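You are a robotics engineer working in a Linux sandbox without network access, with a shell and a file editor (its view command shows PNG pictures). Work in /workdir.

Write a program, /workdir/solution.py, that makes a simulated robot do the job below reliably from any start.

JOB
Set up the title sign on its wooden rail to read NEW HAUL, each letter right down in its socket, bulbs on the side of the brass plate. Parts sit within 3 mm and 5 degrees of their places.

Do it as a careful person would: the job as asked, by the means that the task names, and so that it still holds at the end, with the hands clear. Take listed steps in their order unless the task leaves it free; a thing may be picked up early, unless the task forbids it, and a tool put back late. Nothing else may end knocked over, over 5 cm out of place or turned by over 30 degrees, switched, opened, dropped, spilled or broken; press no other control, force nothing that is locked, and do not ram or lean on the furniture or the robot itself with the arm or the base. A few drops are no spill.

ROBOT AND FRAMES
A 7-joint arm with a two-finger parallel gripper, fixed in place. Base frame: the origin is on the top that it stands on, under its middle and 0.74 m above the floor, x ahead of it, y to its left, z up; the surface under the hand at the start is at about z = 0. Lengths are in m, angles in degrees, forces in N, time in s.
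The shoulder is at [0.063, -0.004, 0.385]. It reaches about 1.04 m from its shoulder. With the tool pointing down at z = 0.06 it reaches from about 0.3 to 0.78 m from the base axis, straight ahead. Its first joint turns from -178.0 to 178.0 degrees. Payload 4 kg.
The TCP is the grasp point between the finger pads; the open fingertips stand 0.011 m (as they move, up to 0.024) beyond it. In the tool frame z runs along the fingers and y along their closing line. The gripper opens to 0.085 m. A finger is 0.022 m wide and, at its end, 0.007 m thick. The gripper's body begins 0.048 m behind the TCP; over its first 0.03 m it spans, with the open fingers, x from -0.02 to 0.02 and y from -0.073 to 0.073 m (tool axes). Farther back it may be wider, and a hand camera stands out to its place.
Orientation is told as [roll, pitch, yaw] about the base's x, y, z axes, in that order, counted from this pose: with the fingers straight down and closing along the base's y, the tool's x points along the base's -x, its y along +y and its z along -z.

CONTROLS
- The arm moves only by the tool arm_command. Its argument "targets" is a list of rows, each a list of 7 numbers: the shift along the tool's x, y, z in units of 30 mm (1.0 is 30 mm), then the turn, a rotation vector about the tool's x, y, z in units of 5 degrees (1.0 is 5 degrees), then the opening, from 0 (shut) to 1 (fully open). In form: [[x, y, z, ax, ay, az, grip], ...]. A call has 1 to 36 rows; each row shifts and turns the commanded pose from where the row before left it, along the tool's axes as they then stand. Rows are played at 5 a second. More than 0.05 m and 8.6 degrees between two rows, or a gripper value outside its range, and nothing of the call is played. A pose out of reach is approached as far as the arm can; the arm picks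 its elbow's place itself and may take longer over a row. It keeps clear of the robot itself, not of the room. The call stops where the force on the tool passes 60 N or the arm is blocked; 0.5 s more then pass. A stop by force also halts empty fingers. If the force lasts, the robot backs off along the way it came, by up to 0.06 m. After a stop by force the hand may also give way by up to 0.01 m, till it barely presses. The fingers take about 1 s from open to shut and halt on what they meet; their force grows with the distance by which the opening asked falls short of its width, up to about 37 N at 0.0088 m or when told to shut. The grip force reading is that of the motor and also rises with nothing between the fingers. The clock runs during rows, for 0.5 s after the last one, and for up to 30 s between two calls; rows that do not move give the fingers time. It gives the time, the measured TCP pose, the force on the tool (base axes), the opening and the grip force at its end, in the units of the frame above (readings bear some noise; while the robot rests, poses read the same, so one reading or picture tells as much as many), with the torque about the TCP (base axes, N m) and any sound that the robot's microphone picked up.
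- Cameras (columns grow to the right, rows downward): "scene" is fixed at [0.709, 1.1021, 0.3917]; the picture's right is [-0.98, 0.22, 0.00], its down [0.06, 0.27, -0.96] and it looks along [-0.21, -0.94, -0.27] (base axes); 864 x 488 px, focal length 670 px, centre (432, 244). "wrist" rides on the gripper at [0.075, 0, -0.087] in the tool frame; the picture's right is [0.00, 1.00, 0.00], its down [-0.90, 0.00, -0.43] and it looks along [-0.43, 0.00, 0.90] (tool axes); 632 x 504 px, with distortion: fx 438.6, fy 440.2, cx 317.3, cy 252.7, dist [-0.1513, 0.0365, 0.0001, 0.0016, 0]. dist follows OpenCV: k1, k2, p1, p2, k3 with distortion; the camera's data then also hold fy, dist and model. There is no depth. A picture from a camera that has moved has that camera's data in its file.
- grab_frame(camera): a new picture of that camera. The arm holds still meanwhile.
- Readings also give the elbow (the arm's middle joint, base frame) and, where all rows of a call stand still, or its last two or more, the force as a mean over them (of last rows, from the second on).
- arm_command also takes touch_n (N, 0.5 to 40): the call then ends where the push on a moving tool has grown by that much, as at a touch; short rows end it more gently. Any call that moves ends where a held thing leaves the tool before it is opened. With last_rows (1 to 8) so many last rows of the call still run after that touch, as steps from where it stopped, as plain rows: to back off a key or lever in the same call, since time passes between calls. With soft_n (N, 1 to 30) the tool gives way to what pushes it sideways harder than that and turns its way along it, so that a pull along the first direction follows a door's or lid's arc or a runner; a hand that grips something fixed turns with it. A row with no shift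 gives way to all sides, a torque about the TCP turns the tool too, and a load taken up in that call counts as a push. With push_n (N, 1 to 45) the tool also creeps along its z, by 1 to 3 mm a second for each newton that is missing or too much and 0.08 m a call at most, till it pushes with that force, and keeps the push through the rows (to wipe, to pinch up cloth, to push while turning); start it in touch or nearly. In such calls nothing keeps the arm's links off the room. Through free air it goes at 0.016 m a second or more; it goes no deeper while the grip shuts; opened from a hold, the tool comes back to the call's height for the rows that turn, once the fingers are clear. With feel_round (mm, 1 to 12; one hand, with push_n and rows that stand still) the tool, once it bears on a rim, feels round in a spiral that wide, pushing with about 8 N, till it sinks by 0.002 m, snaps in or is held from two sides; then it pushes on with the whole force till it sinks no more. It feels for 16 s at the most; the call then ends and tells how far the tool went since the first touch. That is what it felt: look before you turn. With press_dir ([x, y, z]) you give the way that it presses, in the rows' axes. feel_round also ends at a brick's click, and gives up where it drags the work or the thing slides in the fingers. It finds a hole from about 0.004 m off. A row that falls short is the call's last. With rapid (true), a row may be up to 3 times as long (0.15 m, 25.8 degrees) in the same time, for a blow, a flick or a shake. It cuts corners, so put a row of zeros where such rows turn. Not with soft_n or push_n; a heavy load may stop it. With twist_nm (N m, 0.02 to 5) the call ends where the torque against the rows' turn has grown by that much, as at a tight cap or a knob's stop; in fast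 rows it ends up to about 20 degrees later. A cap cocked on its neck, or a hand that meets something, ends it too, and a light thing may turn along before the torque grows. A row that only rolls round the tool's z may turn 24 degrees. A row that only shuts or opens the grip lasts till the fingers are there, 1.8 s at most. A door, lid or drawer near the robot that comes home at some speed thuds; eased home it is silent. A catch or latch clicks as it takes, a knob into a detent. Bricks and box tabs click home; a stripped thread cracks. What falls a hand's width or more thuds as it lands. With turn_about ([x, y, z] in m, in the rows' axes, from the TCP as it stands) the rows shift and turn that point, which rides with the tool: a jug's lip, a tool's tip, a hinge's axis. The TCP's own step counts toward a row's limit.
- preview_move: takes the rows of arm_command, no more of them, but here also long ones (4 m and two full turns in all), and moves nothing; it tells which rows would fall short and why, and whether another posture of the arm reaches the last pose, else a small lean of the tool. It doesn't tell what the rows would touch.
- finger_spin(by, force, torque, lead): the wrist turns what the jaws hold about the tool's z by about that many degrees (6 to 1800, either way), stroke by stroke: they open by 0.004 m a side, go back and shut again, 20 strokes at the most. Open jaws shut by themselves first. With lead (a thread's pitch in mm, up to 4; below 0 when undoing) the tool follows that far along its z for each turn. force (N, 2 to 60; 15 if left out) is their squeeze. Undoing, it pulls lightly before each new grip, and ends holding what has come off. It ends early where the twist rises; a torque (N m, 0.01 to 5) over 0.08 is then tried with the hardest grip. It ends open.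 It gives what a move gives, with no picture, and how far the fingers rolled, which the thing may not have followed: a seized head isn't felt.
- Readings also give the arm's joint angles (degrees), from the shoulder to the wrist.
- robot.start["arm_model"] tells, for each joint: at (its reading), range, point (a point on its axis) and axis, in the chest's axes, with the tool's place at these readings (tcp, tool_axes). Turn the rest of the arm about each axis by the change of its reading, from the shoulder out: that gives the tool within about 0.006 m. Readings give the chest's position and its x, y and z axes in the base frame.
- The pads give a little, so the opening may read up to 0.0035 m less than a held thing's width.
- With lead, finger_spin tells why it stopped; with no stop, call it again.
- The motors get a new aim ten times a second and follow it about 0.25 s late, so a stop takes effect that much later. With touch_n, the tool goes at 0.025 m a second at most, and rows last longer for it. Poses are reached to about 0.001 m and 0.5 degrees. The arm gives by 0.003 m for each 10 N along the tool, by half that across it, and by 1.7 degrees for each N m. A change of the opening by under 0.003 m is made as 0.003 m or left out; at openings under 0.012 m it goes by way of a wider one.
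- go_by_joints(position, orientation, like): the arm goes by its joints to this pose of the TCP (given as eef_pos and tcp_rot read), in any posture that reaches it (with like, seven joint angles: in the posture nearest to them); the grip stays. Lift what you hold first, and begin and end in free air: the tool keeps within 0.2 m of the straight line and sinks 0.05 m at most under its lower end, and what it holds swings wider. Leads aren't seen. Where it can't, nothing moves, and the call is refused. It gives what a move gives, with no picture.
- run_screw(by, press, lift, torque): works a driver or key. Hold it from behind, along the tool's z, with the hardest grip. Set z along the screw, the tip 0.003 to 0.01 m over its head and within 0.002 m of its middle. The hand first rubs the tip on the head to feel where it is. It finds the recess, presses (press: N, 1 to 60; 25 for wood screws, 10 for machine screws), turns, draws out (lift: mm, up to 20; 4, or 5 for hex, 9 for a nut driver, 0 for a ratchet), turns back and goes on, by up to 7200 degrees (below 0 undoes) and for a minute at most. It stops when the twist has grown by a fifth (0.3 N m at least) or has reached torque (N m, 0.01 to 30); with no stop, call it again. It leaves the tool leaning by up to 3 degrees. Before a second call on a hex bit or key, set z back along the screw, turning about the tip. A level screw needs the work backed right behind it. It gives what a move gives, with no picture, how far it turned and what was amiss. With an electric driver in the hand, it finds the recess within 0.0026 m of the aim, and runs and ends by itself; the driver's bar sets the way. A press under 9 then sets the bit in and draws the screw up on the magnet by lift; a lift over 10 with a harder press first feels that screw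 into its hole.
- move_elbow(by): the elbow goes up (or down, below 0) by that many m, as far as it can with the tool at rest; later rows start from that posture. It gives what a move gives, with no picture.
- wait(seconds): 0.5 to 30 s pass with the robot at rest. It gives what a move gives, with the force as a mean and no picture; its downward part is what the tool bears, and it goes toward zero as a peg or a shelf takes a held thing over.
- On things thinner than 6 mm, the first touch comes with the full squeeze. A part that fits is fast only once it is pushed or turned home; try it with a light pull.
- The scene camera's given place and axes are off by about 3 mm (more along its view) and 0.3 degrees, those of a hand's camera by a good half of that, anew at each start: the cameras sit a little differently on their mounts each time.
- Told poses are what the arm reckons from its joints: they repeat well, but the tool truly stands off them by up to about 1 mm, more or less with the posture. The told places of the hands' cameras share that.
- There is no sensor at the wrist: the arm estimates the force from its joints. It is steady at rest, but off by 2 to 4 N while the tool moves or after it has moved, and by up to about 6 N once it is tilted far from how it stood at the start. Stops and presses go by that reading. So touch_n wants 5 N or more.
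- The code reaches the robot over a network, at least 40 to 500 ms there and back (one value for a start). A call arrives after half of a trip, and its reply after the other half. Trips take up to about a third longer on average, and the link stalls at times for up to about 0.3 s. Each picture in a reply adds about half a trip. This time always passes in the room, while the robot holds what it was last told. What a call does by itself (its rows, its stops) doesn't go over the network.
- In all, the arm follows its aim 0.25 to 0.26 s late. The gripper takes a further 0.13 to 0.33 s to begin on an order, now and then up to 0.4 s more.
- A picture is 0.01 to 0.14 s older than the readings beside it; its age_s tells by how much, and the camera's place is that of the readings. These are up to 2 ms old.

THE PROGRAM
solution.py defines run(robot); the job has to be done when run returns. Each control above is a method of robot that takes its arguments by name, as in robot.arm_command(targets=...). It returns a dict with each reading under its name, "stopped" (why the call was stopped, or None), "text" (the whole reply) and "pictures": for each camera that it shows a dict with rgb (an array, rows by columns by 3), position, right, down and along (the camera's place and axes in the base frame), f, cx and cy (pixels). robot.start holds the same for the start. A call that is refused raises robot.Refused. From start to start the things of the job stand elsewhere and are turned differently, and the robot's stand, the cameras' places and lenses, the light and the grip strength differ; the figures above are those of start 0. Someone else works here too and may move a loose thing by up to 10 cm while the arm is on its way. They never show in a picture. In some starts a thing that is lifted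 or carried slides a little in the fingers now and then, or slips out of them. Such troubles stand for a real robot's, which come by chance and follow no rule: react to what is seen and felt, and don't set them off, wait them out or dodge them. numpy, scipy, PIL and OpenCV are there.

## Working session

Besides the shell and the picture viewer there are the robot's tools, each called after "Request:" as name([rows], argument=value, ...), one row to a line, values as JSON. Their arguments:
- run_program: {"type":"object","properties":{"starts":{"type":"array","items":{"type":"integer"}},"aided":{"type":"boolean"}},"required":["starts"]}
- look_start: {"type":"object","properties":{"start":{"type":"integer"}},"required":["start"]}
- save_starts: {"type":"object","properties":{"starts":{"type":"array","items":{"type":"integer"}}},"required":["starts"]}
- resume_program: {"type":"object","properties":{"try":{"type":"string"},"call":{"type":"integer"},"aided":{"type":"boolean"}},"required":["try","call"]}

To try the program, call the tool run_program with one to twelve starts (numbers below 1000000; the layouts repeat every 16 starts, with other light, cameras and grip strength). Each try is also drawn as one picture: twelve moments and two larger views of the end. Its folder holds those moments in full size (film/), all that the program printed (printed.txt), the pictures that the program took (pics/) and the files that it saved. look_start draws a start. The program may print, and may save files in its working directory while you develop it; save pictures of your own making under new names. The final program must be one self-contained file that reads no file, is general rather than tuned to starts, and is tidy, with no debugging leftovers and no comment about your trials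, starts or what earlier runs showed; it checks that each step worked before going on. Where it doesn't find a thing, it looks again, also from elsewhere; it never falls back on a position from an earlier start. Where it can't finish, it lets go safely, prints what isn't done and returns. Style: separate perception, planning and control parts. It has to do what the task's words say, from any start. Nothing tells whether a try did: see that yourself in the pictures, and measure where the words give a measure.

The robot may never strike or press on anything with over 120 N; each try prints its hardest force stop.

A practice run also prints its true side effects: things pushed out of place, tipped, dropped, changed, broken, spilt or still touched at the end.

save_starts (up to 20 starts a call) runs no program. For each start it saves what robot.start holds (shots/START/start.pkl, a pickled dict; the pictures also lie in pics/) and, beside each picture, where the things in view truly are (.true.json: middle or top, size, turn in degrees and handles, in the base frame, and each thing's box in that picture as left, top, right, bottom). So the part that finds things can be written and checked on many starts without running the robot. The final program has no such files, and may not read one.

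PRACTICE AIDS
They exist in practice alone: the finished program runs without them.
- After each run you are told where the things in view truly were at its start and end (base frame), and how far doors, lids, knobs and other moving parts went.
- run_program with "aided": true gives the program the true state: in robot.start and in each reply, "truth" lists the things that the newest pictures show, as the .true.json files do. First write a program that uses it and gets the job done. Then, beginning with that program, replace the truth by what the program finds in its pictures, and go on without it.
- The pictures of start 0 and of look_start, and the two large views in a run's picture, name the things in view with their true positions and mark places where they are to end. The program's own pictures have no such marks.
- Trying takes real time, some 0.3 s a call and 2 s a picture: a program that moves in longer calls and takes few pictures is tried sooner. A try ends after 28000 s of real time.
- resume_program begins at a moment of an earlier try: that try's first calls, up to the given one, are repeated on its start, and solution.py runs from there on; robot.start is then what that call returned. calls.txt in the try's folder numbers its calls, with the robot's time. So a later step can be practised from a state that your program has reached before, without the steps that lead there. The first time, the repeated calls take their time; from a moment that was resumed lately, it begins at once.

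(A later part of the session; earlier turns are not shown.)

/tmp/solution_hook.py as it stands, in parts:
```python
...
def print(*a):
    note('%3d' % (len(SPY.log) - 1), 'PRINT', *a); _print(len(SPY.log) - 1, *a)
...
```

Request:
run_program(starts=[164,165,166,167,168,169,170,171,172,173,174,175])

```text
start 164: the program ran to its end; ended at 656 s after 277 calls; force stops 0; side effects: none; picture: runs/053_start164/film.png
truly, at the start (base frame, m): sign rail middle [0.516, 0.12, 0.015], turned -135.0 degrees; red sign letter middle [0.283, 0.219, 0.036], turned 70.0 degrees; orange sign letter middle [0.42, 0.248, 0.036], turned 150.0 degrees; yellow sign letter middle [0.603, 0.086, 0.036], turned 109.0 degrees; green sign letter middle [0.493, -0.035, 0.036], turned -147.0 degrees; teal sign letter middle [0.672, 0.135, 0.036], turned 168.0 degrees; blue sign letter middle [0.544, 0.275, 0.036], turned -134.0 degrees; purple sign letter middle [0.476, 0.201, 0.036], turned 143.0 degrees; pink sign letter middle [0.378, 0.124, 0.036], turned -120.0 degrees
truly, at the end (base frame, m): sign rail middle [0.517, 0.119, 0.015], turned -135.0 degrees; red sign letter middle [0.642, 0.245, 0.054], turned -135.0 degrees; orange sign letter middle [0.604, 0.206, 0.054], turned -135.0 degrees; yellow sign letter middle [0.566, 0.168, 0.054], turned -135.0 degrees; green sign letter middle [0.506, 0.108, 0.054], turned -135.0 degrees; teal sign letter middle [0.468, 0.071, 0.054], turned -135.0 degrees; blue sign letter middle [0.43, 0.033, 0.054], turned -135.0 degrees; purple sign letter middle [0.391, -0.006, 0.054], turned -135.0 degrees; pink sign letter middle [0.378, 0.124, 0.036], turned -120.0 degrees; shock mount middle [0.276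, -0.035, 0.022], turned -135.0 degrees; grey sign letter middle [0.552, 0.014, 0.036], turned -130.0 degrees; microphone stem middle [0.194, -0.074, 0.023], turned -135.0 degrees; microphone body middle [0.308, -0.159, 0.046], turned -135.0 degrees; microphone capsule middle [0.124, -0.117, 0.009], turned -135.0 degrees; sign leaflet middle [0.738, -0.049, 0.133], turned -134.0 degrees
The sign reads NEW HAUL.

start 165: the program ran to its end; ended at 1170 s after 470 calls; force stops 0; side effects: none; picture: runs/053_start165/film.png
truly, at the start (base frame, m): sign rail middle [0.543, 0.148, 0.015], turned -138.0 degrees; red sign letter middle [0.29, 0.202, 0.036], turned -95.0 degrees; orange sign letter middle [0.469, 0.237, 0.036], turned -20.0 degrees; yellow sign letter middle [0.683, 0.151, 0.036], turned 73.0 degrees; green sign letter middle [0.532, -0.039, 0.036], turned -130.0 degrees; teal sign letter middle [0.762, 0.231, 0.036], turned 53.0 degrees; blue sign letter middle [0.585, 0.417, 0.036], turned -75.0 degrees; purple sign letter middle [0.461, 0.348, 0.036], turned 144.0 degrees; grey sign letter middle [0.587, 0.049, 0.036], turned -130.0 degrees; sign leaflet middle [0.749, -0.042, 0.133], turned -135.0 degrees; microphone body middle [0.343, -0.124, 0.046], turned -135.0 degrees; pink sign letter middle [0.414, 0.159, 0.036], turned -120.0 degrees; shock mount middle [0.311, 0.0, 0.022], turned -135.0 degrees; microphone stem middle [0.23, -0.039, 0.023], turned -135.0 degrees; microphone leaflet middle [0.409, -0.381, 0.133], turned -135.0 degrees; microphone base middle [0.222, -0.193, 0.016], turned -135.0 degrees
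truly, at the end (base frame, m): sign rail middle [0.542, 0.148, 0.015], turned -138.0 degrees; red sign letter middle [0.673, 0.267, 0.054], turned -138.0 degrees; orange sign letter middle [0.633, 0.231, 0.054], turned -138.0 degrees; yellow sign letter middle [0.594, 0.194, 0.054], turned -138.0 degrees; green sign letter middle [0.531, 0.138, 0.054], turned -138.0 degrees; teal sign letter middle [0.491, 0.101, 0.054], turned -138.0 degrees; blue sign letter middle [0.451, 0.065, 0.054], turned -138.0 degrees; purple sign letter middle [0.411, 0.028, 0.054], turned -138.0 degrees; pink sign letter middle [0.414, 0.159, 0.036], turned -120.0 degrees; shock mount middle [0.311, 0.0, 0.022], turned -135.0 degrees; grey sign letter middle [0.587, 0.049, 0.036], turned -130.0 degrees; microphone stem middle [0.23, -0.039, 0.023], turned -135.0 degrees; microphone body middle [0.343, -0.124, 0.046], turned -135.0 degrees; microphone capsule middle [0.159, -0.081, 0.009], turned -135.0 degrees
A: it slipped out of the fingers
L: it caught on the socket's rim
The sign reads NEW HAUL.

start 166: the program ran to its end; ended at 556 s after 238 calls; force stops 0; side effects: none; picture: runs/053_start166/film.png
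truly, at the start (base frame, m): sign rail middle [0.503, 0.115, 0.015], turned -138.0 degrees; red sign letter middle [0.246, 0.137, 0.036], turned -98.0 degrees; orange sign letter middle [0.495, 0.328, 0.036], turned -102.0 degrees; yellow sign letter middle [0.692, 0.113, 0.036], turned -3.0 degrees; green sign letter middle [0.5, -0.028, 0.036], turned -6.0 degrees; teal sign letter middle [0.743, 0.231, 0.036], turned 54.0 degrees; blue sign letter middle [0.613, 0.416, 0.036], turned 7.0 degrees; purple sign letter middle [0.453, 0.222, 0.036], turned -81.0 degrees; pink sign letter middle [0.378, 0.124, 0.036], turned -120.0 degrees; grey sign letter middle [0.552, 0.014, 0.036], turned -130.0 degrees; shock mount middle [0.276, -0.035, 0.022], turned -135.0 degrees; sign leaflet middle [0.713, -0.078, 0.133], turned -134.0 degrees
truly, at the end (base frame, m): sign rail middle [0.503, 0.115, 0.015], turned -138.0 degrees; red sign letter middle [0.635, 0.234, 0.054], turned -138.0 degrees; orange sign letter middle [0.595, 0.197, 0.054], turned -138.0 degrees; yellow sign letter middle [0.554, 0.161, 0.054], turned -138.0 degrees; green sign letter middle [0.491, 0.105, 0.054], turned -138.0 degrees; teal sign letter middle [0.451, 0.07, 0.054], turned -138.0 degrees; blue sign letter middle [0.411, 0.034, 0.054], turned -138.0 degrees; purple sign letter middle [0.371, -0.002, 0.054], turned -139.0 degrees; pink sign letter middle [0.378, 0.124, 0.036], turned -120.0 degrees; shock mount middle [0.276, -0.035, 0.022], turned -135.0 degrees; grey sign letter middle [0.552, 0.014, 0.036], turned -130.0 degrees; microphone stem middle [0.194, -0.074, 0.023], turned -135.0 degrees; microphone body middle [0.308, -0.159, 0.046], turned -135.0 degrees; microphone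 capsule middle [0.124, -0.117, 0.009], turned -135.0 degrees
The sign reads NEW HAUL.

start 167: the program ran to its end; ended at 634 s after 255 calls; force stops 0; side effects: none; picture: runs/053_start167/film.png
truly, at the start (base frame, m): sign rail middle [0.622, 0.226, 0.015], turned -135.0 degrees; red sign letter middle [0.374, 0.215, 0.036], turned -158.0 degrees; orange sign letter middle [0.539, 0.383, 0.036], turned 15.0 degrees; yellow sign letter middle [0.729, 0.182, 0.036], turned -72.0 degrees; green sign letter middle [0.558, 0.004, 0.036], turned 145.0 degrees; teal sign letter middle [0.783, 0.248, 0.036], turned 153.0 degrees; blue sign letter middle [0.588, 0.456, 0.036], turned -132.0 degrees; purple sign letter middle [0.47, 0.331, 0.036], turned 123.0 degrees; pink sign letter middle [0.484, 0.23, 0.036], turned -120.0 degrees; shock mount middle [0.382, 0.071, 0.022], turned -135.0 degrees; microphone stem middle [0.301, 0.032, 0.023], turned -135.0 degrees
truly, at the end (base frame, m): sign rail middle [0.622, 0.226, 0.015], turned -135.0 degrees; red sign letter middle [0.746, 0.351, 0.054], turned -135.0 degrees; orange sign letter middle [0.709, 0.313, 0.054], turned -135.0 degrees; yellow sign letter middle [0.671, 0.275, 0.054], turned -135.0 degrees; green sign letter middle [0.611, 0.215, 0.054], turned -135.0 degrees; teal sign letter middle [0.573, 0.176, 0.054], turned -135.0 degrees; blue sign letter middle [0.535, 0.138, 0.054], turned -135.0 degrees; purple sign letter middle [0.497, 0.1, 0.054], turned -135.0 degrees; pink sign letter middle [0.484, 0.23, 0.036], turned -120.0 degrees; shock mount middle [0.382, 0.071, 0.022], turned -135.0 degrees; grey sign letter middle [0.658, 0.12, 0.036], turned -130.0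 degrees; microphone stem middle [0.301, 0.032, 0.023], turned -135.0 degrees; microphone body middle [0.414, -0.053, 0.046], turned -135.0 degrees; sign leaflet middle [0.82, 0.038, 0.133], turned -135.0 degrees; microphone capsule middle [0.23, -0.011, 0.009], turned -135.0 degrees
The sign reads NEW HAUL.

start 168: the program ran to its end; ended at 554 s after 256 calls; force stops 0; side effects: none; picture: runs/053_start168/film.png
truly, at the start (base frame, m): sign rail middle [0.537, 0.167, 0.015], turned -138.0 degrees; red sign letter middle [0.338, 0.142, 0.036], turned -136.0 degrees; orange sign letter middle [0.427, 0.306, 0.036], turned -86.0 degrees; yellow sign letter middle [0.703, 0.139, 0.036], turned -59.0 degrees; green sign letter middle [0.527, -0.088, 0.036], turned -132.0 degrees; teal sign letter middle [0.738, 0.193, 0.036], turned 169.0 degrees; blue sign letter middle [0.544, 0.301, 0.036], turned 166.0 degrees; purple sign letter middle [0.501, 0.252, 0.036], turned -168.0 degrees; pink sign letter middle [0.414, 0.159, 0.036], turned -120.0 degrees
truly, at the end (base frame, m): sign rail middle [0.536, 0.167, 0.015], turned -138.0 degrees; red sign letter middle [0.666, 0.286, 0.054], turned -138.0 degrees; orange sign letter middle [0.627, 0.25, 0.054], turned -138.0 degrees; yellow sign letter middle [0.587, 0.214, 0.054], turned -138.0 degrees; green sign letter middle [0.525, 0.157, 0.054], turned -138.0 degrees; teal sign letter middle [0.484, 0.121, 0.054], turned -138.0 degrees; blue sign letter middle [0.445, 0.084, 0.054], turned -138.0 degrees; purple sign letter middle [0.405, 0.048, 0.054], turned -137.0 degrees; pink sign letter middle [0.414, 0.159, 0.036], turned -120.0 degrees; shock mount middle [0.311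, 0.0, 0.022], turned -135.0 degrees; grey sign letter middle [0.587, 0.049, 0.036], turned -130.0 degrees; microphone stem middle [0.23, -0.039, 0.023], turned -135.0 degrees; microphone body middle [0.343, -0.124, 0.046], turned -135.0 degrees; microphone capsule middle [0.159, -0.081, 0.009], turned -135.0 degrees
The sign reads NEW HAUL.

start 169: the program ran to its end; ended at 539 s after 237 calls; force stops 0; side effects: none; picture: runs/053_start169/film.png
truly, at the start (base frame, m): sign rail middle [0.596, 0.182, 0.015], turned -136.0 degrees; red sign letter middle [0.359, 0.182, 0.036], turned 134.0 degrees; orange sign letter middle [0.454, 0.338, 0.036], turned 84.0 degrees; yellow sign letter middle [0.687, 0.14, 0.036], turned 114.0 degrees; green sign letter middle [0.441, -0.059, 0.036], turned 2.0 degrees; teal sign letter middle [0.803, 0.229, 0.036], turned 66.0 degrees; blue sign letter middle [0.618, 0.354, 0.036], turned 171.0 degrees; purple sign letter middle [0.561, 0.334, 0.036], turned -49.0 degrees; grey sign letter middle [0.622, 0.085, 0.036], turned -130.0 degrees; microphone body middle [0.378, -0.088, 0.046], turned -135.0 degrees; pink sign letter middle [0.449, 0.194, 0.036], turned -120.0 degrees; shock mount middle [0.346, 0.035, 0.022], turned -135.0 degrees; sign leaflet middle [0.829, 0.038, 0.133], turned -133.0 degrees; microphone stem middle [0.265, -0.004, 0.023], turned -135.0 degrees; microphone leaflet middle [0.444, -0.346, 0.133], turned -135.0 degrees; light switch rocker middle [0.591, -0.379, 0.403], turned to 7.0 degrees (shut -7.0, open 7.0)
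truly, at the end (base frame, m): sign rail middle [0.596, 0.182, 0.015], turned -136.0 degrees; red sign letter middle [0.724, 0.305, 0.054], turned -136.0 degrees; orange sign letter middle [0.684, 0.268, 0.054], turned -136.0 degrees; yellow sign letter middle [0.646, 0.23, 0.054], turned -136.0 degrees; green sign letter middle [0.585, 0.171, 0.054], turned -136.0 degrees; teal sign letter middle [0.546, 0.134, 0.054], turned -136.0 degrees; blue sign letter middle [0.507, 0.097, 0.054], turned -136.0 degrees; purple sign letter middle [0.468, 0.06, 0.054], turned -136.0 degrees; pink sign letter middle [0.449, 0.194, 0.036], turned -120.0 degrees; grey sign letter middle [0.622, 0.085, 0.036], turned -130.0 degrees; shock mount middle [0.346, 0.035, 0.022], turned -135.0 degrees; microphone stem middle [0.265, -0.004, 0.023], turned -135.0 degrees; microphone body middle [0.378, -0.088, 0.046], turned -135.0 degrees; microphone capsule middle [0.194, -0.046, 0.009], turned -135.0 degrees
truly, parts that move: light switch rocker turns from -7 (shut) to 7 (open) degrees: 7 at the start, 7 to 7 on the way, 7 at the end
The sign reads NEW HAUL.

start 170: the program ran to its end; ended at 753 s after 309 calls; force stops 0; side effects: none; picture: runs/053_start170/film.png
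truly, at the start (base frame, m): sign rail middle [0.532, 0.151, 0.015], turned -137.0 degrees; red sign letter middle [0.344, 0.098, 0.036], turned -173.0 degrees; orange sign letter middle [0.563, 0.308, 0.036], turned 24.0 degrees; yellow sign letter middle [0.685, 0.122, 0.036], turned -1.0 degrees; green sign letter middle [0.51, -0.026, 0.036], turned -167.0 degrees; teal sign letter middle [0.739, 0.215, 0.036], turned -40.0 degrees; blue sign letter middle [0.426, 0.358, 0.036], turned 9.0 degrees; purple sign letter middle [0.437, 0.242, 0.036], turned 164.0 degrees; pink sign letter middle [0.414, 0.159, 0.036], turned -120.0 degrees
truly, at the end (base frame, m): sign rail middle [0.531, 0.151, 0.015], turned -137.0 degrees; red sign letter middle [0.661, 0.272, 0.054], turned -137.0 degrees; orange sign letter middle [0.621, 0.235, 0.054], turned -137.0 degrees; yellow sign letter middle [0.582, 0.198, 0.054], turned -137.0 degrees; green sign letter middle [0.52, 0.141, 0.054], turned -137.0 degrees; teal sign letter middle [0.481, 0.104, 0.054], turned -137.0 degrees; blue sign letter middle [0.442, 0.067, 0.054], turned -137.0 degrees; purple sign letter middle [0.402, 0.03, 0.054], turned -137.0 degrees; pink sign letter middle [0.414, 0.159, 0.036], turned -120.0 degrees; shock mount middle [0.311, 0.0, 0.022], turned -135.0 degrees; grey sign letter middle [0.587, 0.049, 0.036], turned -130.0 degrees; microphone stem middle [0.23, -0.039, 0.023], turned -135.0 degrees; microphone body middle [0.343, -0.124, 0.046], turned -135.0 degrees; microphone capsule middle [0.159, -0.081, 0.009], turned -135.0 degrees
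H: it slipped out of the fingers
The sign reads NEW HAUL.

start 171: the program ran to its end; ended at 482 s after 235 calls; force stops 0; side effects: none; picture: runs/053_start171/film.png
truly, at the start (base frame, m): sign rail middle [0.587, 0.191, 0.015], turned -135.0 degrees; red sign letter middle [0.348, 0.243, 0.036], turned 1.0 degrees; orange sign letter middle [0.532, 0.321, 0.036], turned -147.0 degrees; yellow sign letter middle [0.706, 0.142, 0.036], turned -31.0 degrees; green sign letter middle [0.493, -0.052, 0.036], turned 78.0 degrees; teal sign letter middle [0.761, 0.207, 0.036], turned -89.0 degrees; blue sign letter middle [0.542, 0.458, 0.036], turned -82.0 degrees; purple sign letter middle [0.483, 0.273, 0.036], turned -26.0 degrees; pink sign letter middle [0.449, 0.194, 0.036], turned -120.0 degrees; shock mount middle [0.346, 0.035, 0.022], turned -135.0 degrees; grey sign letter middle [0.622, 0.085, 0.036], turned -130.0 degrees; microphone body middle [0.378, -0.088, 0.046], turned -135.0 degrees; microphone stem middle [0.265, -0.004, 0.023], turned -135.0 degrees; microphone capsule middle [0.194, -0.046, 0.009], turned -135.0 degrees; sign leaflet middle [0.777, -0.015, 0.133], turned -135.0 degrees; microphone base middle [0.257, -0.158, 0.016], turned -135.0 degrees
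truly, at the end (base frame, m): sign rail middle [0.586, 0.191, 0.015], turned -135.0 degrees; red sign letter middle [0.711, 0.317, 0.054], turned -135.0 degrees; orange sign letter middle [0.673, 0.278, 0.054], turned -135.0 degrees; yellow sign letter middle [0.635, 0.24, 0.054], turned -135.0 degrees; green sign letter middle [0.575, 0.18, 0.054], turned -135.0 degrees; teal sign letter middle [0.537, 0.141, 0.054], turned -135.0 degrees; blue sign letter middle [0.499, 0.103, 0.054], turned -135.0 degrees; purple sign letter middle [0.461, 0.065, 0.054], turned -135.0 degrees; pink sign letter middle [0.449, 0.194, 0.036], turned -120.0 degrees; shock mount middle [0.346, 0.035, 0.022], turned -135.0 degrees; grey sign letter middle [0.622, 0.085, 0.036], turned -130.0 degrees; microphone stem middle [0.265, -0.004, 0.023], turned -135.0 degrees; microphone body middle [0.378, -0.088, 0.046], turned -135.0 degrees; microphone capsule middle [0.194, -0.046, 0.009], turned -135.0 degrees; sign leaflet middle [0.777, -0.015, 0.133], turned -135.0 degrees
truly, parts that move: light switch rocker turns from -7 (shut) to 7 (open) degrees: 7 at the start, 7 to 7 on the way, 7 at the end
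The sign reads NEW HAUL.

start 172: the program ran to its end; ended at 504 s after 252 calls; force stops 0; side effects: none; picture: runs/053_start172/film.png
truly, at the start (base frame, m): sign rail middle [0.551, 0.16, 0.015], turned -134.0 degrees; red sign letter middle [0.292, 0.099, 0.036], turned 16.0 degrees; orange sign letter middle [0.41, 0.316, 0.036], turned -90.0 degrees; yellow sign letter middle [0.678, 0.147, 0.036], turned -173.0 degrees; green sign letter middle [0.508, -0.013, 0.036], turned 16.0 degrees; teal sign letter middle [0.771, 0.256, 0.036], turned 100.0 degrees; blue sign letter middle [0.629, 0.47, 0.036], turned 11.0 degrees; purple sign letter middle [0.469, 0.25, 0.036], turned -13.0 degrees; pink sign letter middle [0.414, 0.159, 0.036], turned -120.0 degrees
truly, at the end (base frame, m): sign rail middle [0.551, 0.159, 0.015], turned -134.0 degrees; red sign letter middle [0.675, 0.286, 0.054], turned -134.0 degrees; orange sign letter middle [0.637, 0.247, 0.054], turned -134.0 degrees; yellow sign letter middle [0.599, 0.208, 0.054], turned -134.0 degrees; green sign letter middle [0.541, 0.148, 0.054], turned -134.0 degrees; teal sign letter middle [0.503, 0.109, 0.054], turned -134.0 degrees; blue sign letter middle [0.466, 0.071, 0.054], turned -134.0 degrees; purple sign letter middle [0.428, 0.032, 0.054], turned -134.0 degrees; pink sign letter middle [0.414, 0.159, 0.036], turned -120.0 degrees; shock mount middle [0.311, 0.0, 0.022], turned -135.0 degrees; grey sign letter middle [0.587, 0.049, 0.036], turned -130.0 degrees; microphone stem middle [0.23, -0.039, 0.023], turned -135.0 degrees; microphone body middle [0.343, -0.124, 0.046], turned -135.0 degrees; sign leaflet middle [0.712, -0.038, 0.133],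 turned -137.0 degrees; microphone capsule middle [0.159, -0.081, 0.009], turned -135.0 degrees
The sign reads NEW HAUL.

start 173: the program ran to its end; ended at 495 s after 232 calls; force stops 0; side effects: none; picture: runs/053_start173/film.png
truly, at the start (base frame, m): sign rail middle [0.552, 0.148, 0.015], turned -135.0 degrees; red sign letter middle [0.329, 0.262, 0.036], turned -84.0 degrees; orange sign letter middle [0.612, 0.317, 0.036], turned 122.0 degrees; yellow sign letter middle [0.655, 0.126, 0.036], turned -119.0 degrees; green sign letter middle [0.513, -0.013, 0.036], turned 70.0 degrees; teal sign letter middle [0.699, 0.188, 0.036], turned -144.0 degrees; blue sign letter middle [0.578, 0.496, 0.036], turned 158.0 degrees; purple sign letter middle [0.503, 0.334, 0.036], turned -134.0 degrees; pink sign letter middle [0.414, 0.159, 0.036], turned -120.0 degrees; grey sign letter middle [0.587, 0.049, 0.036], turned -130.0 degrees; sign leaflet middle [0.703, -0.025, 0.133], turned -135.0 degrees; shock mount middle [0.311, 0.0, 0.022], turned -135.0 degrees
truly, at the end (base frame, m): sign rail middle [0.551, 0.148, 0.015], turned -135.0 degrees; red sign letter middle [0.677, 0.273, 0.054], turned -135.0 degrees; orange sign letter middle [0.639, 0.235, 0.054], turned -135.0 degrees; yellow sign letter middle [0.601, 0.197, 0.054], turned -135.0 degrees; green sign letter middle [0.541, 0.138, 0.054], turned -135.0 degrees; teal sign letter middle [0.502, 0.099, 0.054], turned -135.0 degrees; blue sign letter middle [0.464, 0.061, 0.054], turned -135.0 degrees; purple sign letter middle [0.426, 0.023, 0.054], turned -135.0 degrees; pink sign letter middle [0.414, 0.159, 0.036], turned -120.0 degrees; shock mount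 middle [0.311, 0.0, 0.022], turned -135.0 degrees; grey sign letter middle [0.587, 0.049, 0.036], turned -130.0 degrees; microphone stem middle [0.23, -0.039, 0.023], turned -135.0 degrees; microphone body middle [0.343, -0.124, 0.046], turned -135.0 degrees; sign leaflet middle [0.703, -0.025, 0.133], turned -135.0 degrees; microphone capsule middle [0.159, -0.081, 0.009], turned -135.0 degrees
The sign reads NEW HAUL.

start 174: the program ran to its end; ended at 577 s after 274 calls; force stops 0; side effects: none; picture: runs/053_start174/film.png
truly, at the start (base frame, m): sign rail middle [0.513, 0.142, 0.015], turned -137.0 degrees; red sign letter middle [0.29, 0.155, 0.036], turned -30.0 degrees; orange sign letter middle [0.429, 0.291, 0.036], turned -48.0 degrees; yellow sign letter middle [0.615, 0.096, 0.036], turned 63.0 degrees; green sign letter middle [0.454, -0.063, 0.036], turned 48.0 degrees; teal sign letter middle [0.662, 0.171, 0.036], turned -123.0 degrees; blue sign letter middle [0.464, 0.387, 0.036], turned 158.0 degrees; purple sign letter middle [0.466, 0.229, 0.036], turned -122.0 degrees; sign leaflet middle [0.69, -0.056, 0.133], turned -143.0 degrees; grey sign letter middle [0.552, 0.014, 0.036], turned -130.0 degrees; microphone leaflet middle [0.374, -0.416, 0.133], turned -135.0 degrees; microphone body middle [0.308, -0.159, 0.046], turned -135.0 degrees; shock mount middle [0.276, -0.035, 0.022], turned -135.0 degrees; pink sign letter middle [0.378, 0.124, 0.036], turned -120.0 degrees
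truly, at the end (base frame, m): sign rail middle [0.514, 0.141, 0.015], turned -138.0 degrees; red sign letter middle [0.644, 0.261, 0.054], turned -138.0 degrees; orange sign letter middle [0.604, 0.224, 0.054], turned -138.0 degrees; yellow sign letter middle [0.565, 0.188, 0.054], turned -138.0 degrees; green sign letter middle [0.503, 0.131, 0.054], turned -138.0 degrees; teal sign letter middle [0.463, 0.095, 0.054], turned -138.0 degrees; blue sign letter middle [0.423, 0.058, 0.054], turned -138.0 degrees; purple sign letter middle [0.383, 0.022, 0.054], turned -138.0 degrees; pink sign letter middle [0.378, 0.124, 0.036], turned -120.0 degrees; shock mount middle [0.276, -0.035, 0.022], turned -135.0 degrees; grey sign letter middle [0.552, 0.014, 0.036], turned -130.0 degrees; microphone stem middle [0.194, -0.074, 0.023], turned -135.0 degrees; microphone body middle [0.308, -0.159, 0.046], turned -135.0 degrees; sign leaflet middle [0.69, -0.056, 0.133], turned -143.0 degrees
W: it slipped out of the fingers
The sign reads NEW HAUL.

start 175: the program ran to its end; ended at 572 s after 280 calls; force stops 0; side effects: none; picture: runs/053_start175/film.png
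truly, at the start (base frame, m): sign rail middle [0.3, 0.493, 0.015], turned -91.0 degrees; red sign letter middle [0.109, 0.324, 0.036], turned 132.0 degrees; orange sign letter middle [0.229, 0.661, 0.036], turned -85.0 degrees; yellow sign letter middle [0.393, 0.529, 0.036], turned 11.0 degrees; green sign letter middle [0.387, 0.37, 0.036], turned 150.0 degrees; teal sign letter middle [0.394, 0.691, 0.036], turned -20.0 degrees; blue sign letter middle [0.136, 0.603, 0.036], turned -81.0 degrees; purple sign letter middle [0.13, 0.486, 0.036], turned 113.0 degrees; pink sign letter middle [0.18, 0.405, 0.036], turned -75.0 degrees; grey sign letter middle [0.38, 0.45, 0.036], turned -85.0 degrees; shock mount middle [0.22, 0.22, 0.022], turned -90.0 degrees; microphone stem middle [0.19, 0.135, 0.023], turned -90.0 degrees; microphone body middle [0.33, 0.155, 0.046], turned -90.0 degrees; sign leaflet middle [0.564, 0.533, 0.133], turned -90.0 degrees
truly, at the end (base frame, m): sign rail middle [0.3, 0.492, 0.015], turned -91.0 degrees; red sign letter middle [0.302, 0.669, 0.054], turned -91.0 degrees; orange sign letter middle [0.301, 0.615, 0.054], turned -91.0 degrees; yellow sign letter middle [0.301, 0.561, 0.054], turned -91.0 degrees; green sign letter middle [0.299, 0.477, 0.054], turned -91.0 degrees; teal sign letter middle [0.298, 0.423, 0.054], turned -91.0 degrees; blue sign letter middle [0.298, 0.369, 0.054], turned -91.0 degrees; purple sign letter middle [0.297, 0.315, 0.054], turned -91.0 degrees; pink sign letter middle [0.18, 0.405, 0.036], turned -75.0 degrees; grey sign letter middle [0.38, 0.45, 0.036], turned -85.0 degrees; shock mount middle [0.22, 0.22, 0.022], turned -90.0 degrees; microphone stem middle [0.19, 0.135, 0.023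], turned -90.0 degrees; microphone body middle [0.33, 0.155, 0.046], turned -90.0 degrees; sign leaflet middle [0.564, 0.533, 0.133], turned -90.0 degrees
truly, parts that move: light switch rocker turns from -7 (shut) to 7 (open) degrees: 7 at the start, 7 to 7 on the way, 7 at the end
The sign reads NEW HAUL.
```

```bash
cd /workdir && cat dev/measure046.py | cut -c1-220 | head -50
```

```text
import numpy as np
D = {
126: ((.513,.142,-137), [(.643,.262,-137),(.604,.226,-138),(.564,.189,-137),(.502,.132,-137),(.463,.096,-137),(.423,.059,-137),(.383,.022,-137)]),
128: ((.644,.266,-138), [(.774,.385,-138),(.734,.349,-138),(.694,.312,-137),(.632,.255,-138),(.593,.219,-138),(.553,.182,-138),(.513,.146,-138)]),
129: ((.555,.151,-135), [(.681,.276,-135),(.642,.238,-135),(.604,.2,-136),(.544,.14,-135),(.506,.103,-135),(.467,.064,-136),(.429,.026,-135)]),
130: ((.528,.096,-136), [(.654,.219,-136),(.616,.181,-136),(.577,.143,-136),(.517,.086,-136),(.478,.048,-136),(.439,.01,-136),(.401,-.028,-137)]),
131: ((.493,.128,-136), [(.621,.251,-136),(.582,.214,-136),(.543,.177,-136),(.482,.118,-135),(.443,.08,-136),(.405,.042,-136),(.366,.005,-137)]),
132: ((.516,.12,-135), [(.641,.245,-135),(.603,.206,-135),(.565,.168,-135),(.505,.109,-135),(.468,.07,-135),(.43,.032,-135),(.392,-.006,-135)]),
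133: ((.541,.148,-138), [(.673,.266,-138),(.633,.23,-138),(.593,.194,-138),(.53,.138,-138),(.49,.102,-138),(.45,.066,-138),(.41,.03,-138)]),
134: ((.503,.116,-138), [(.635,.234,-138),(.595,.198,-138),(.555,.162,-138),(.492,.105,-138),(.452,.07,-138),(.411,.033,-139),(.371,-.003,-139)]),
135: ((.64,.205,-143), [(.781,.311,-143),(.738,.279,-143),(.696,.246,-143),(.628,.196,-143),(.585,.163,-144),(.542,.131,-143),(.499,.098,-143)]),
136: ((.537,.166,-138), [(.668,.286,-137),(.628,.25,-137),(.588,.213,-138),(.525,.156,-138),(.486,.119,-138),(.446,.084,-138),(.406,.047,-137)]),
137: ((.596,.182,-136), [(.723,.305,-136),(.684,.267,-136),(.645,.23,-137),(.585,.171,-136),(.546,.135,-136),(.506,.097,-136),(.468,.06,-137)]),
138: ((.532,.151,-137), [(.661,.273,-137),(.622,.236,-137),(.582,.199,-137),(.521,.141,-137),(.481,.104,-137),(.442,.068,-137),(.402,.031,-137)]),
}
S = np.array([-177,-123,-69,15,69,123,177])/1000
for k,(r,L) in D.items():
    L=np.array(L); a=np.radians(r[2])
    want=np.c_[r[0]+S*np.cos(a), r[1]+S*np.sin(a)]
    print(k,'worst offset %.1f mm, worst turn %.0f deg'%(1000*np.linalg.norm(L[:,:2]-want,axis=1).max(), np.abs(L[:,2]-r[2]).max()))
```

View /workdir/runs/053_start165/film.png

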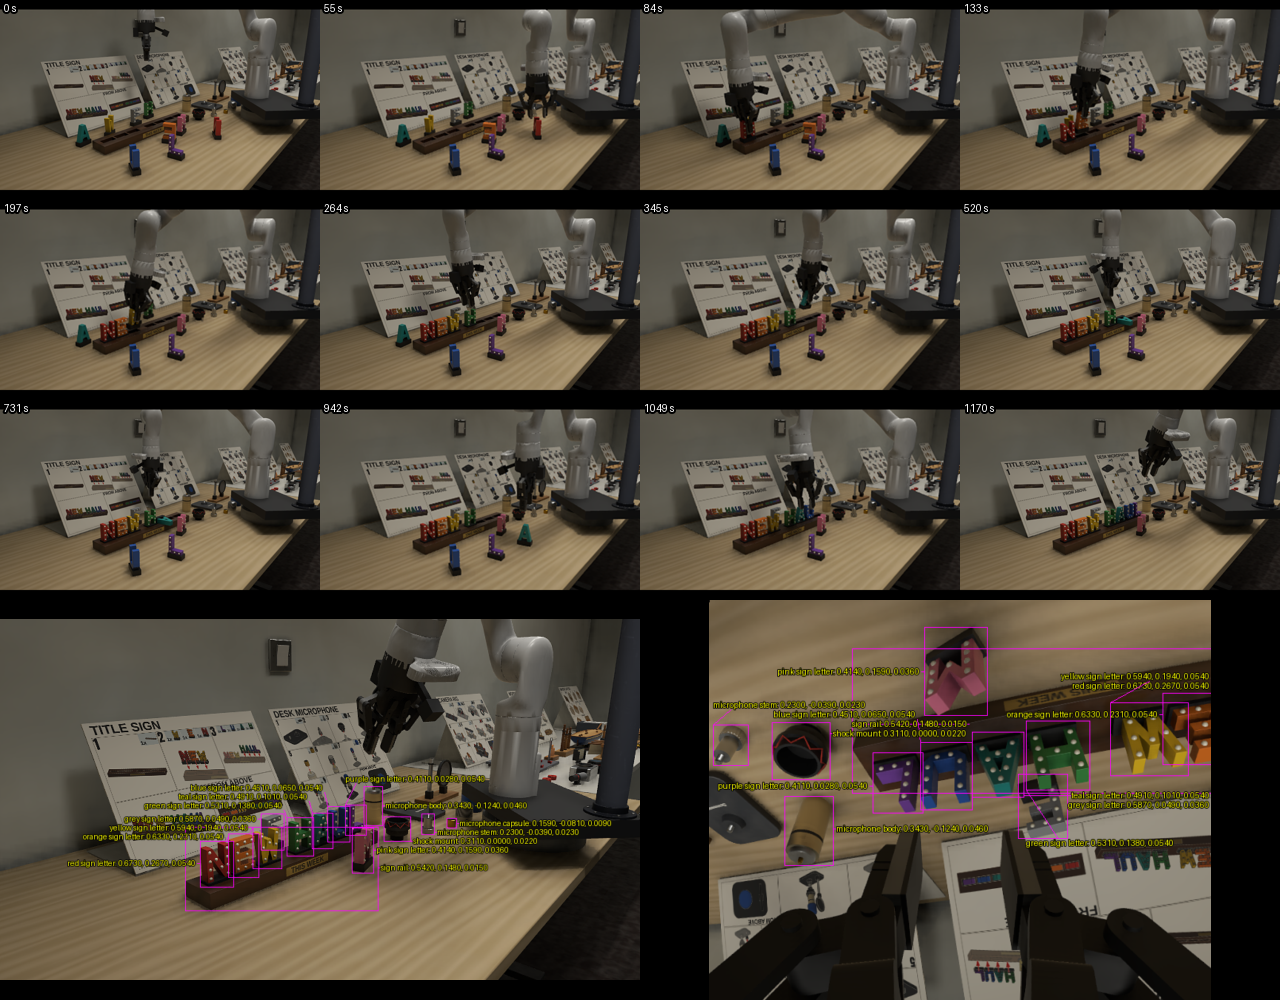

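```bash
cd /workdir && cat > dev/measure053.py <<'E'
import numpy as np
D = {
164: ((.517,.119,-135), [(.642,.245,-135),(.604,.206,-135),(.566,.168,-135),(.506,.108,-135),(.468,.071,-135),(.43,.033,-135),(.391,-.006,-135)]),
165: ((.542,.148,-138), [(.673,.267,-138),(.633,.231,-138),(.594,.194,-138),(.531,.138,-138),(.491,.101,-138),(.451,.065,-138),(.411,.028,-138)]),
166: ((.503,.115,-138), [(.635,.234,-138),(.595,.197,-138),(.554,.161,-138),(.491,.105,-138),(.451,.07,-138),(.411,.034,-138),(.371,-.002,-139)]),
167: ((.622,.226,-135), [(.746,.351,-135),(.709,.313,-135),(.671,.275,-135),(.611,.215,-135),(.573,.176,-135),(.535,.138,-135),(.497,.1,-135)]),
168: ((.536,.167,-138), [(.666,.286,-138),(.627,.25,-138),(.587,.214,-138),(.525,.157,-138),(.484,.121,-138),(.445,.084,-138),(.405,.048,-137)]),
169: ((.596,.182,-136), [(.724,.305,-136),(.684,.268,-136),(.646,.23,-136),(.585,.171,-136),(.546,.134,-136),(.507,.097,-136),(.468,.06,-136)]),
170: ((.531,.151,-137), [(.661,.272,-137),(.621,.235,-137),(.582,.198,-137),(.52,.141,-137),(.481,.104,-137),(.442,.067,-137),(.402,.03,-137)]),
171: ((.586,.191,-135), [(.711,.317,-135),(.673,.278,-135),(.635,.24,-135),(.575,.18,-135),(.537,.141,-135),(.499,.103,-135),(.461,.065,-135)]),
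172: ((.551,.159,-134), [(.675,.286,-134),(.637,.247,-134),(.599,.208,-134),(.541,.148,-134),(.503,.109,-134),(.466,.071,-134),(.428,.032,-134)]),
173: ((.551,.148,-135), [(.677,.273,-135),(.639,.235,-135),(.601,.197,-135),(.541,.138,-135),(.502,.099,-135),(.464,.061,-135),(.426,.023,-135)]),
174: ((.514,.141,-138), [(.644,.261,-138),(.604,.224,-138),(.565,.188,-138),(.503,.131,-138),(.463,.095,-138),(.423,.058,-138),(.383,.022,-138)]),
175: ((.3,.492,-91), [(.302,.669,-91),(.301,.615,-91),(.301,.561,-91),(.299,.477,-91),(.298,.423,-91),(.298,.369,-91),(.297,.315,-91)]),
}
S = np.array([-177,-123,-69,15,69,123,177])/1000
for k,(r,L) in D.items():
    L=np.array(L); a=np.radians(r[2])
    want=np.c_[r[0]+S*np.cos(a), r[1]+S*np.sin(a)]
    print(k,'worst offset %.1f mm, worst turn %.0f deg'%(1000*np.linalg.norm(L[:,:2]-want,axis=1).max(), np.abs(L[:,2]-r[2]).max()))
E
python dev/measure053.py; cmp solution.py dev/solution_053.py && echo same; grep -nE "open\(|pickle|truth|imwrite|np\.save|np\.load|import os|start [0-9]" solution.py; head -30 solution.py; python -m pyflakes solution.py 2>&1 | head
```

```text
164 worst offset 1.0 mm, worst turn 0 deg
165 worst offset 1.7 mm, worst turn 0 deg
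166 worst offset 1.5 mm, worst turn 1 deg
167 worst offset 1.2 mm, worst turn 0 deg
168 worst offset 1.6 mm, worst turn 1 deg
169 worst offset 1.2 mm, worst turn 0 deg
170 worst offset 1.0 mm, worst turn 0 deg
171 worst offset 1.2 mm, worst turn 0 deg
172 worst offset 1.1 mm, worst turn 0 deg
173 worst offset 1.2 mm, worst turn 0 deg
174 worst offset 2.2 mm, worst turn 0 deg
175 worst offset 1.1 mm, worst turn 0 deg
same
1696:    def open(self, width):
1701:        self.open(release_opening(self.held_width))
1709:            self.open(before)
1935:        self.arm.open(opening)
"""Sets up the title sign: NEW HAUL on the wooden rail, bulbs towards the brass plate.

Parts of this file: geometry and part models, perception, planning, control, the job.
Poses are 4 x 4 matrices in the base frame, lengths are in m and angles in degrees.
"""
import itertools
from collections import Counter
from contextlib import suppress
from dataclasses import dataclass, field, replace
from functools import lru_cache

import cv2
import numpy as np
from scipy import ndimage
from scipy.spatial import cKDTree
from scipy.spatial.transform import Rotation

MM = 0.001


# ======================================================================================
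# Geometry
# ======================================================================================

def shift(x=0.0, y=0.0, z=0.0):
    pose = np.eye(4)
    pose[:3, 3] = x, y, z
    return pose


python3.13: No module named pyflakes
```

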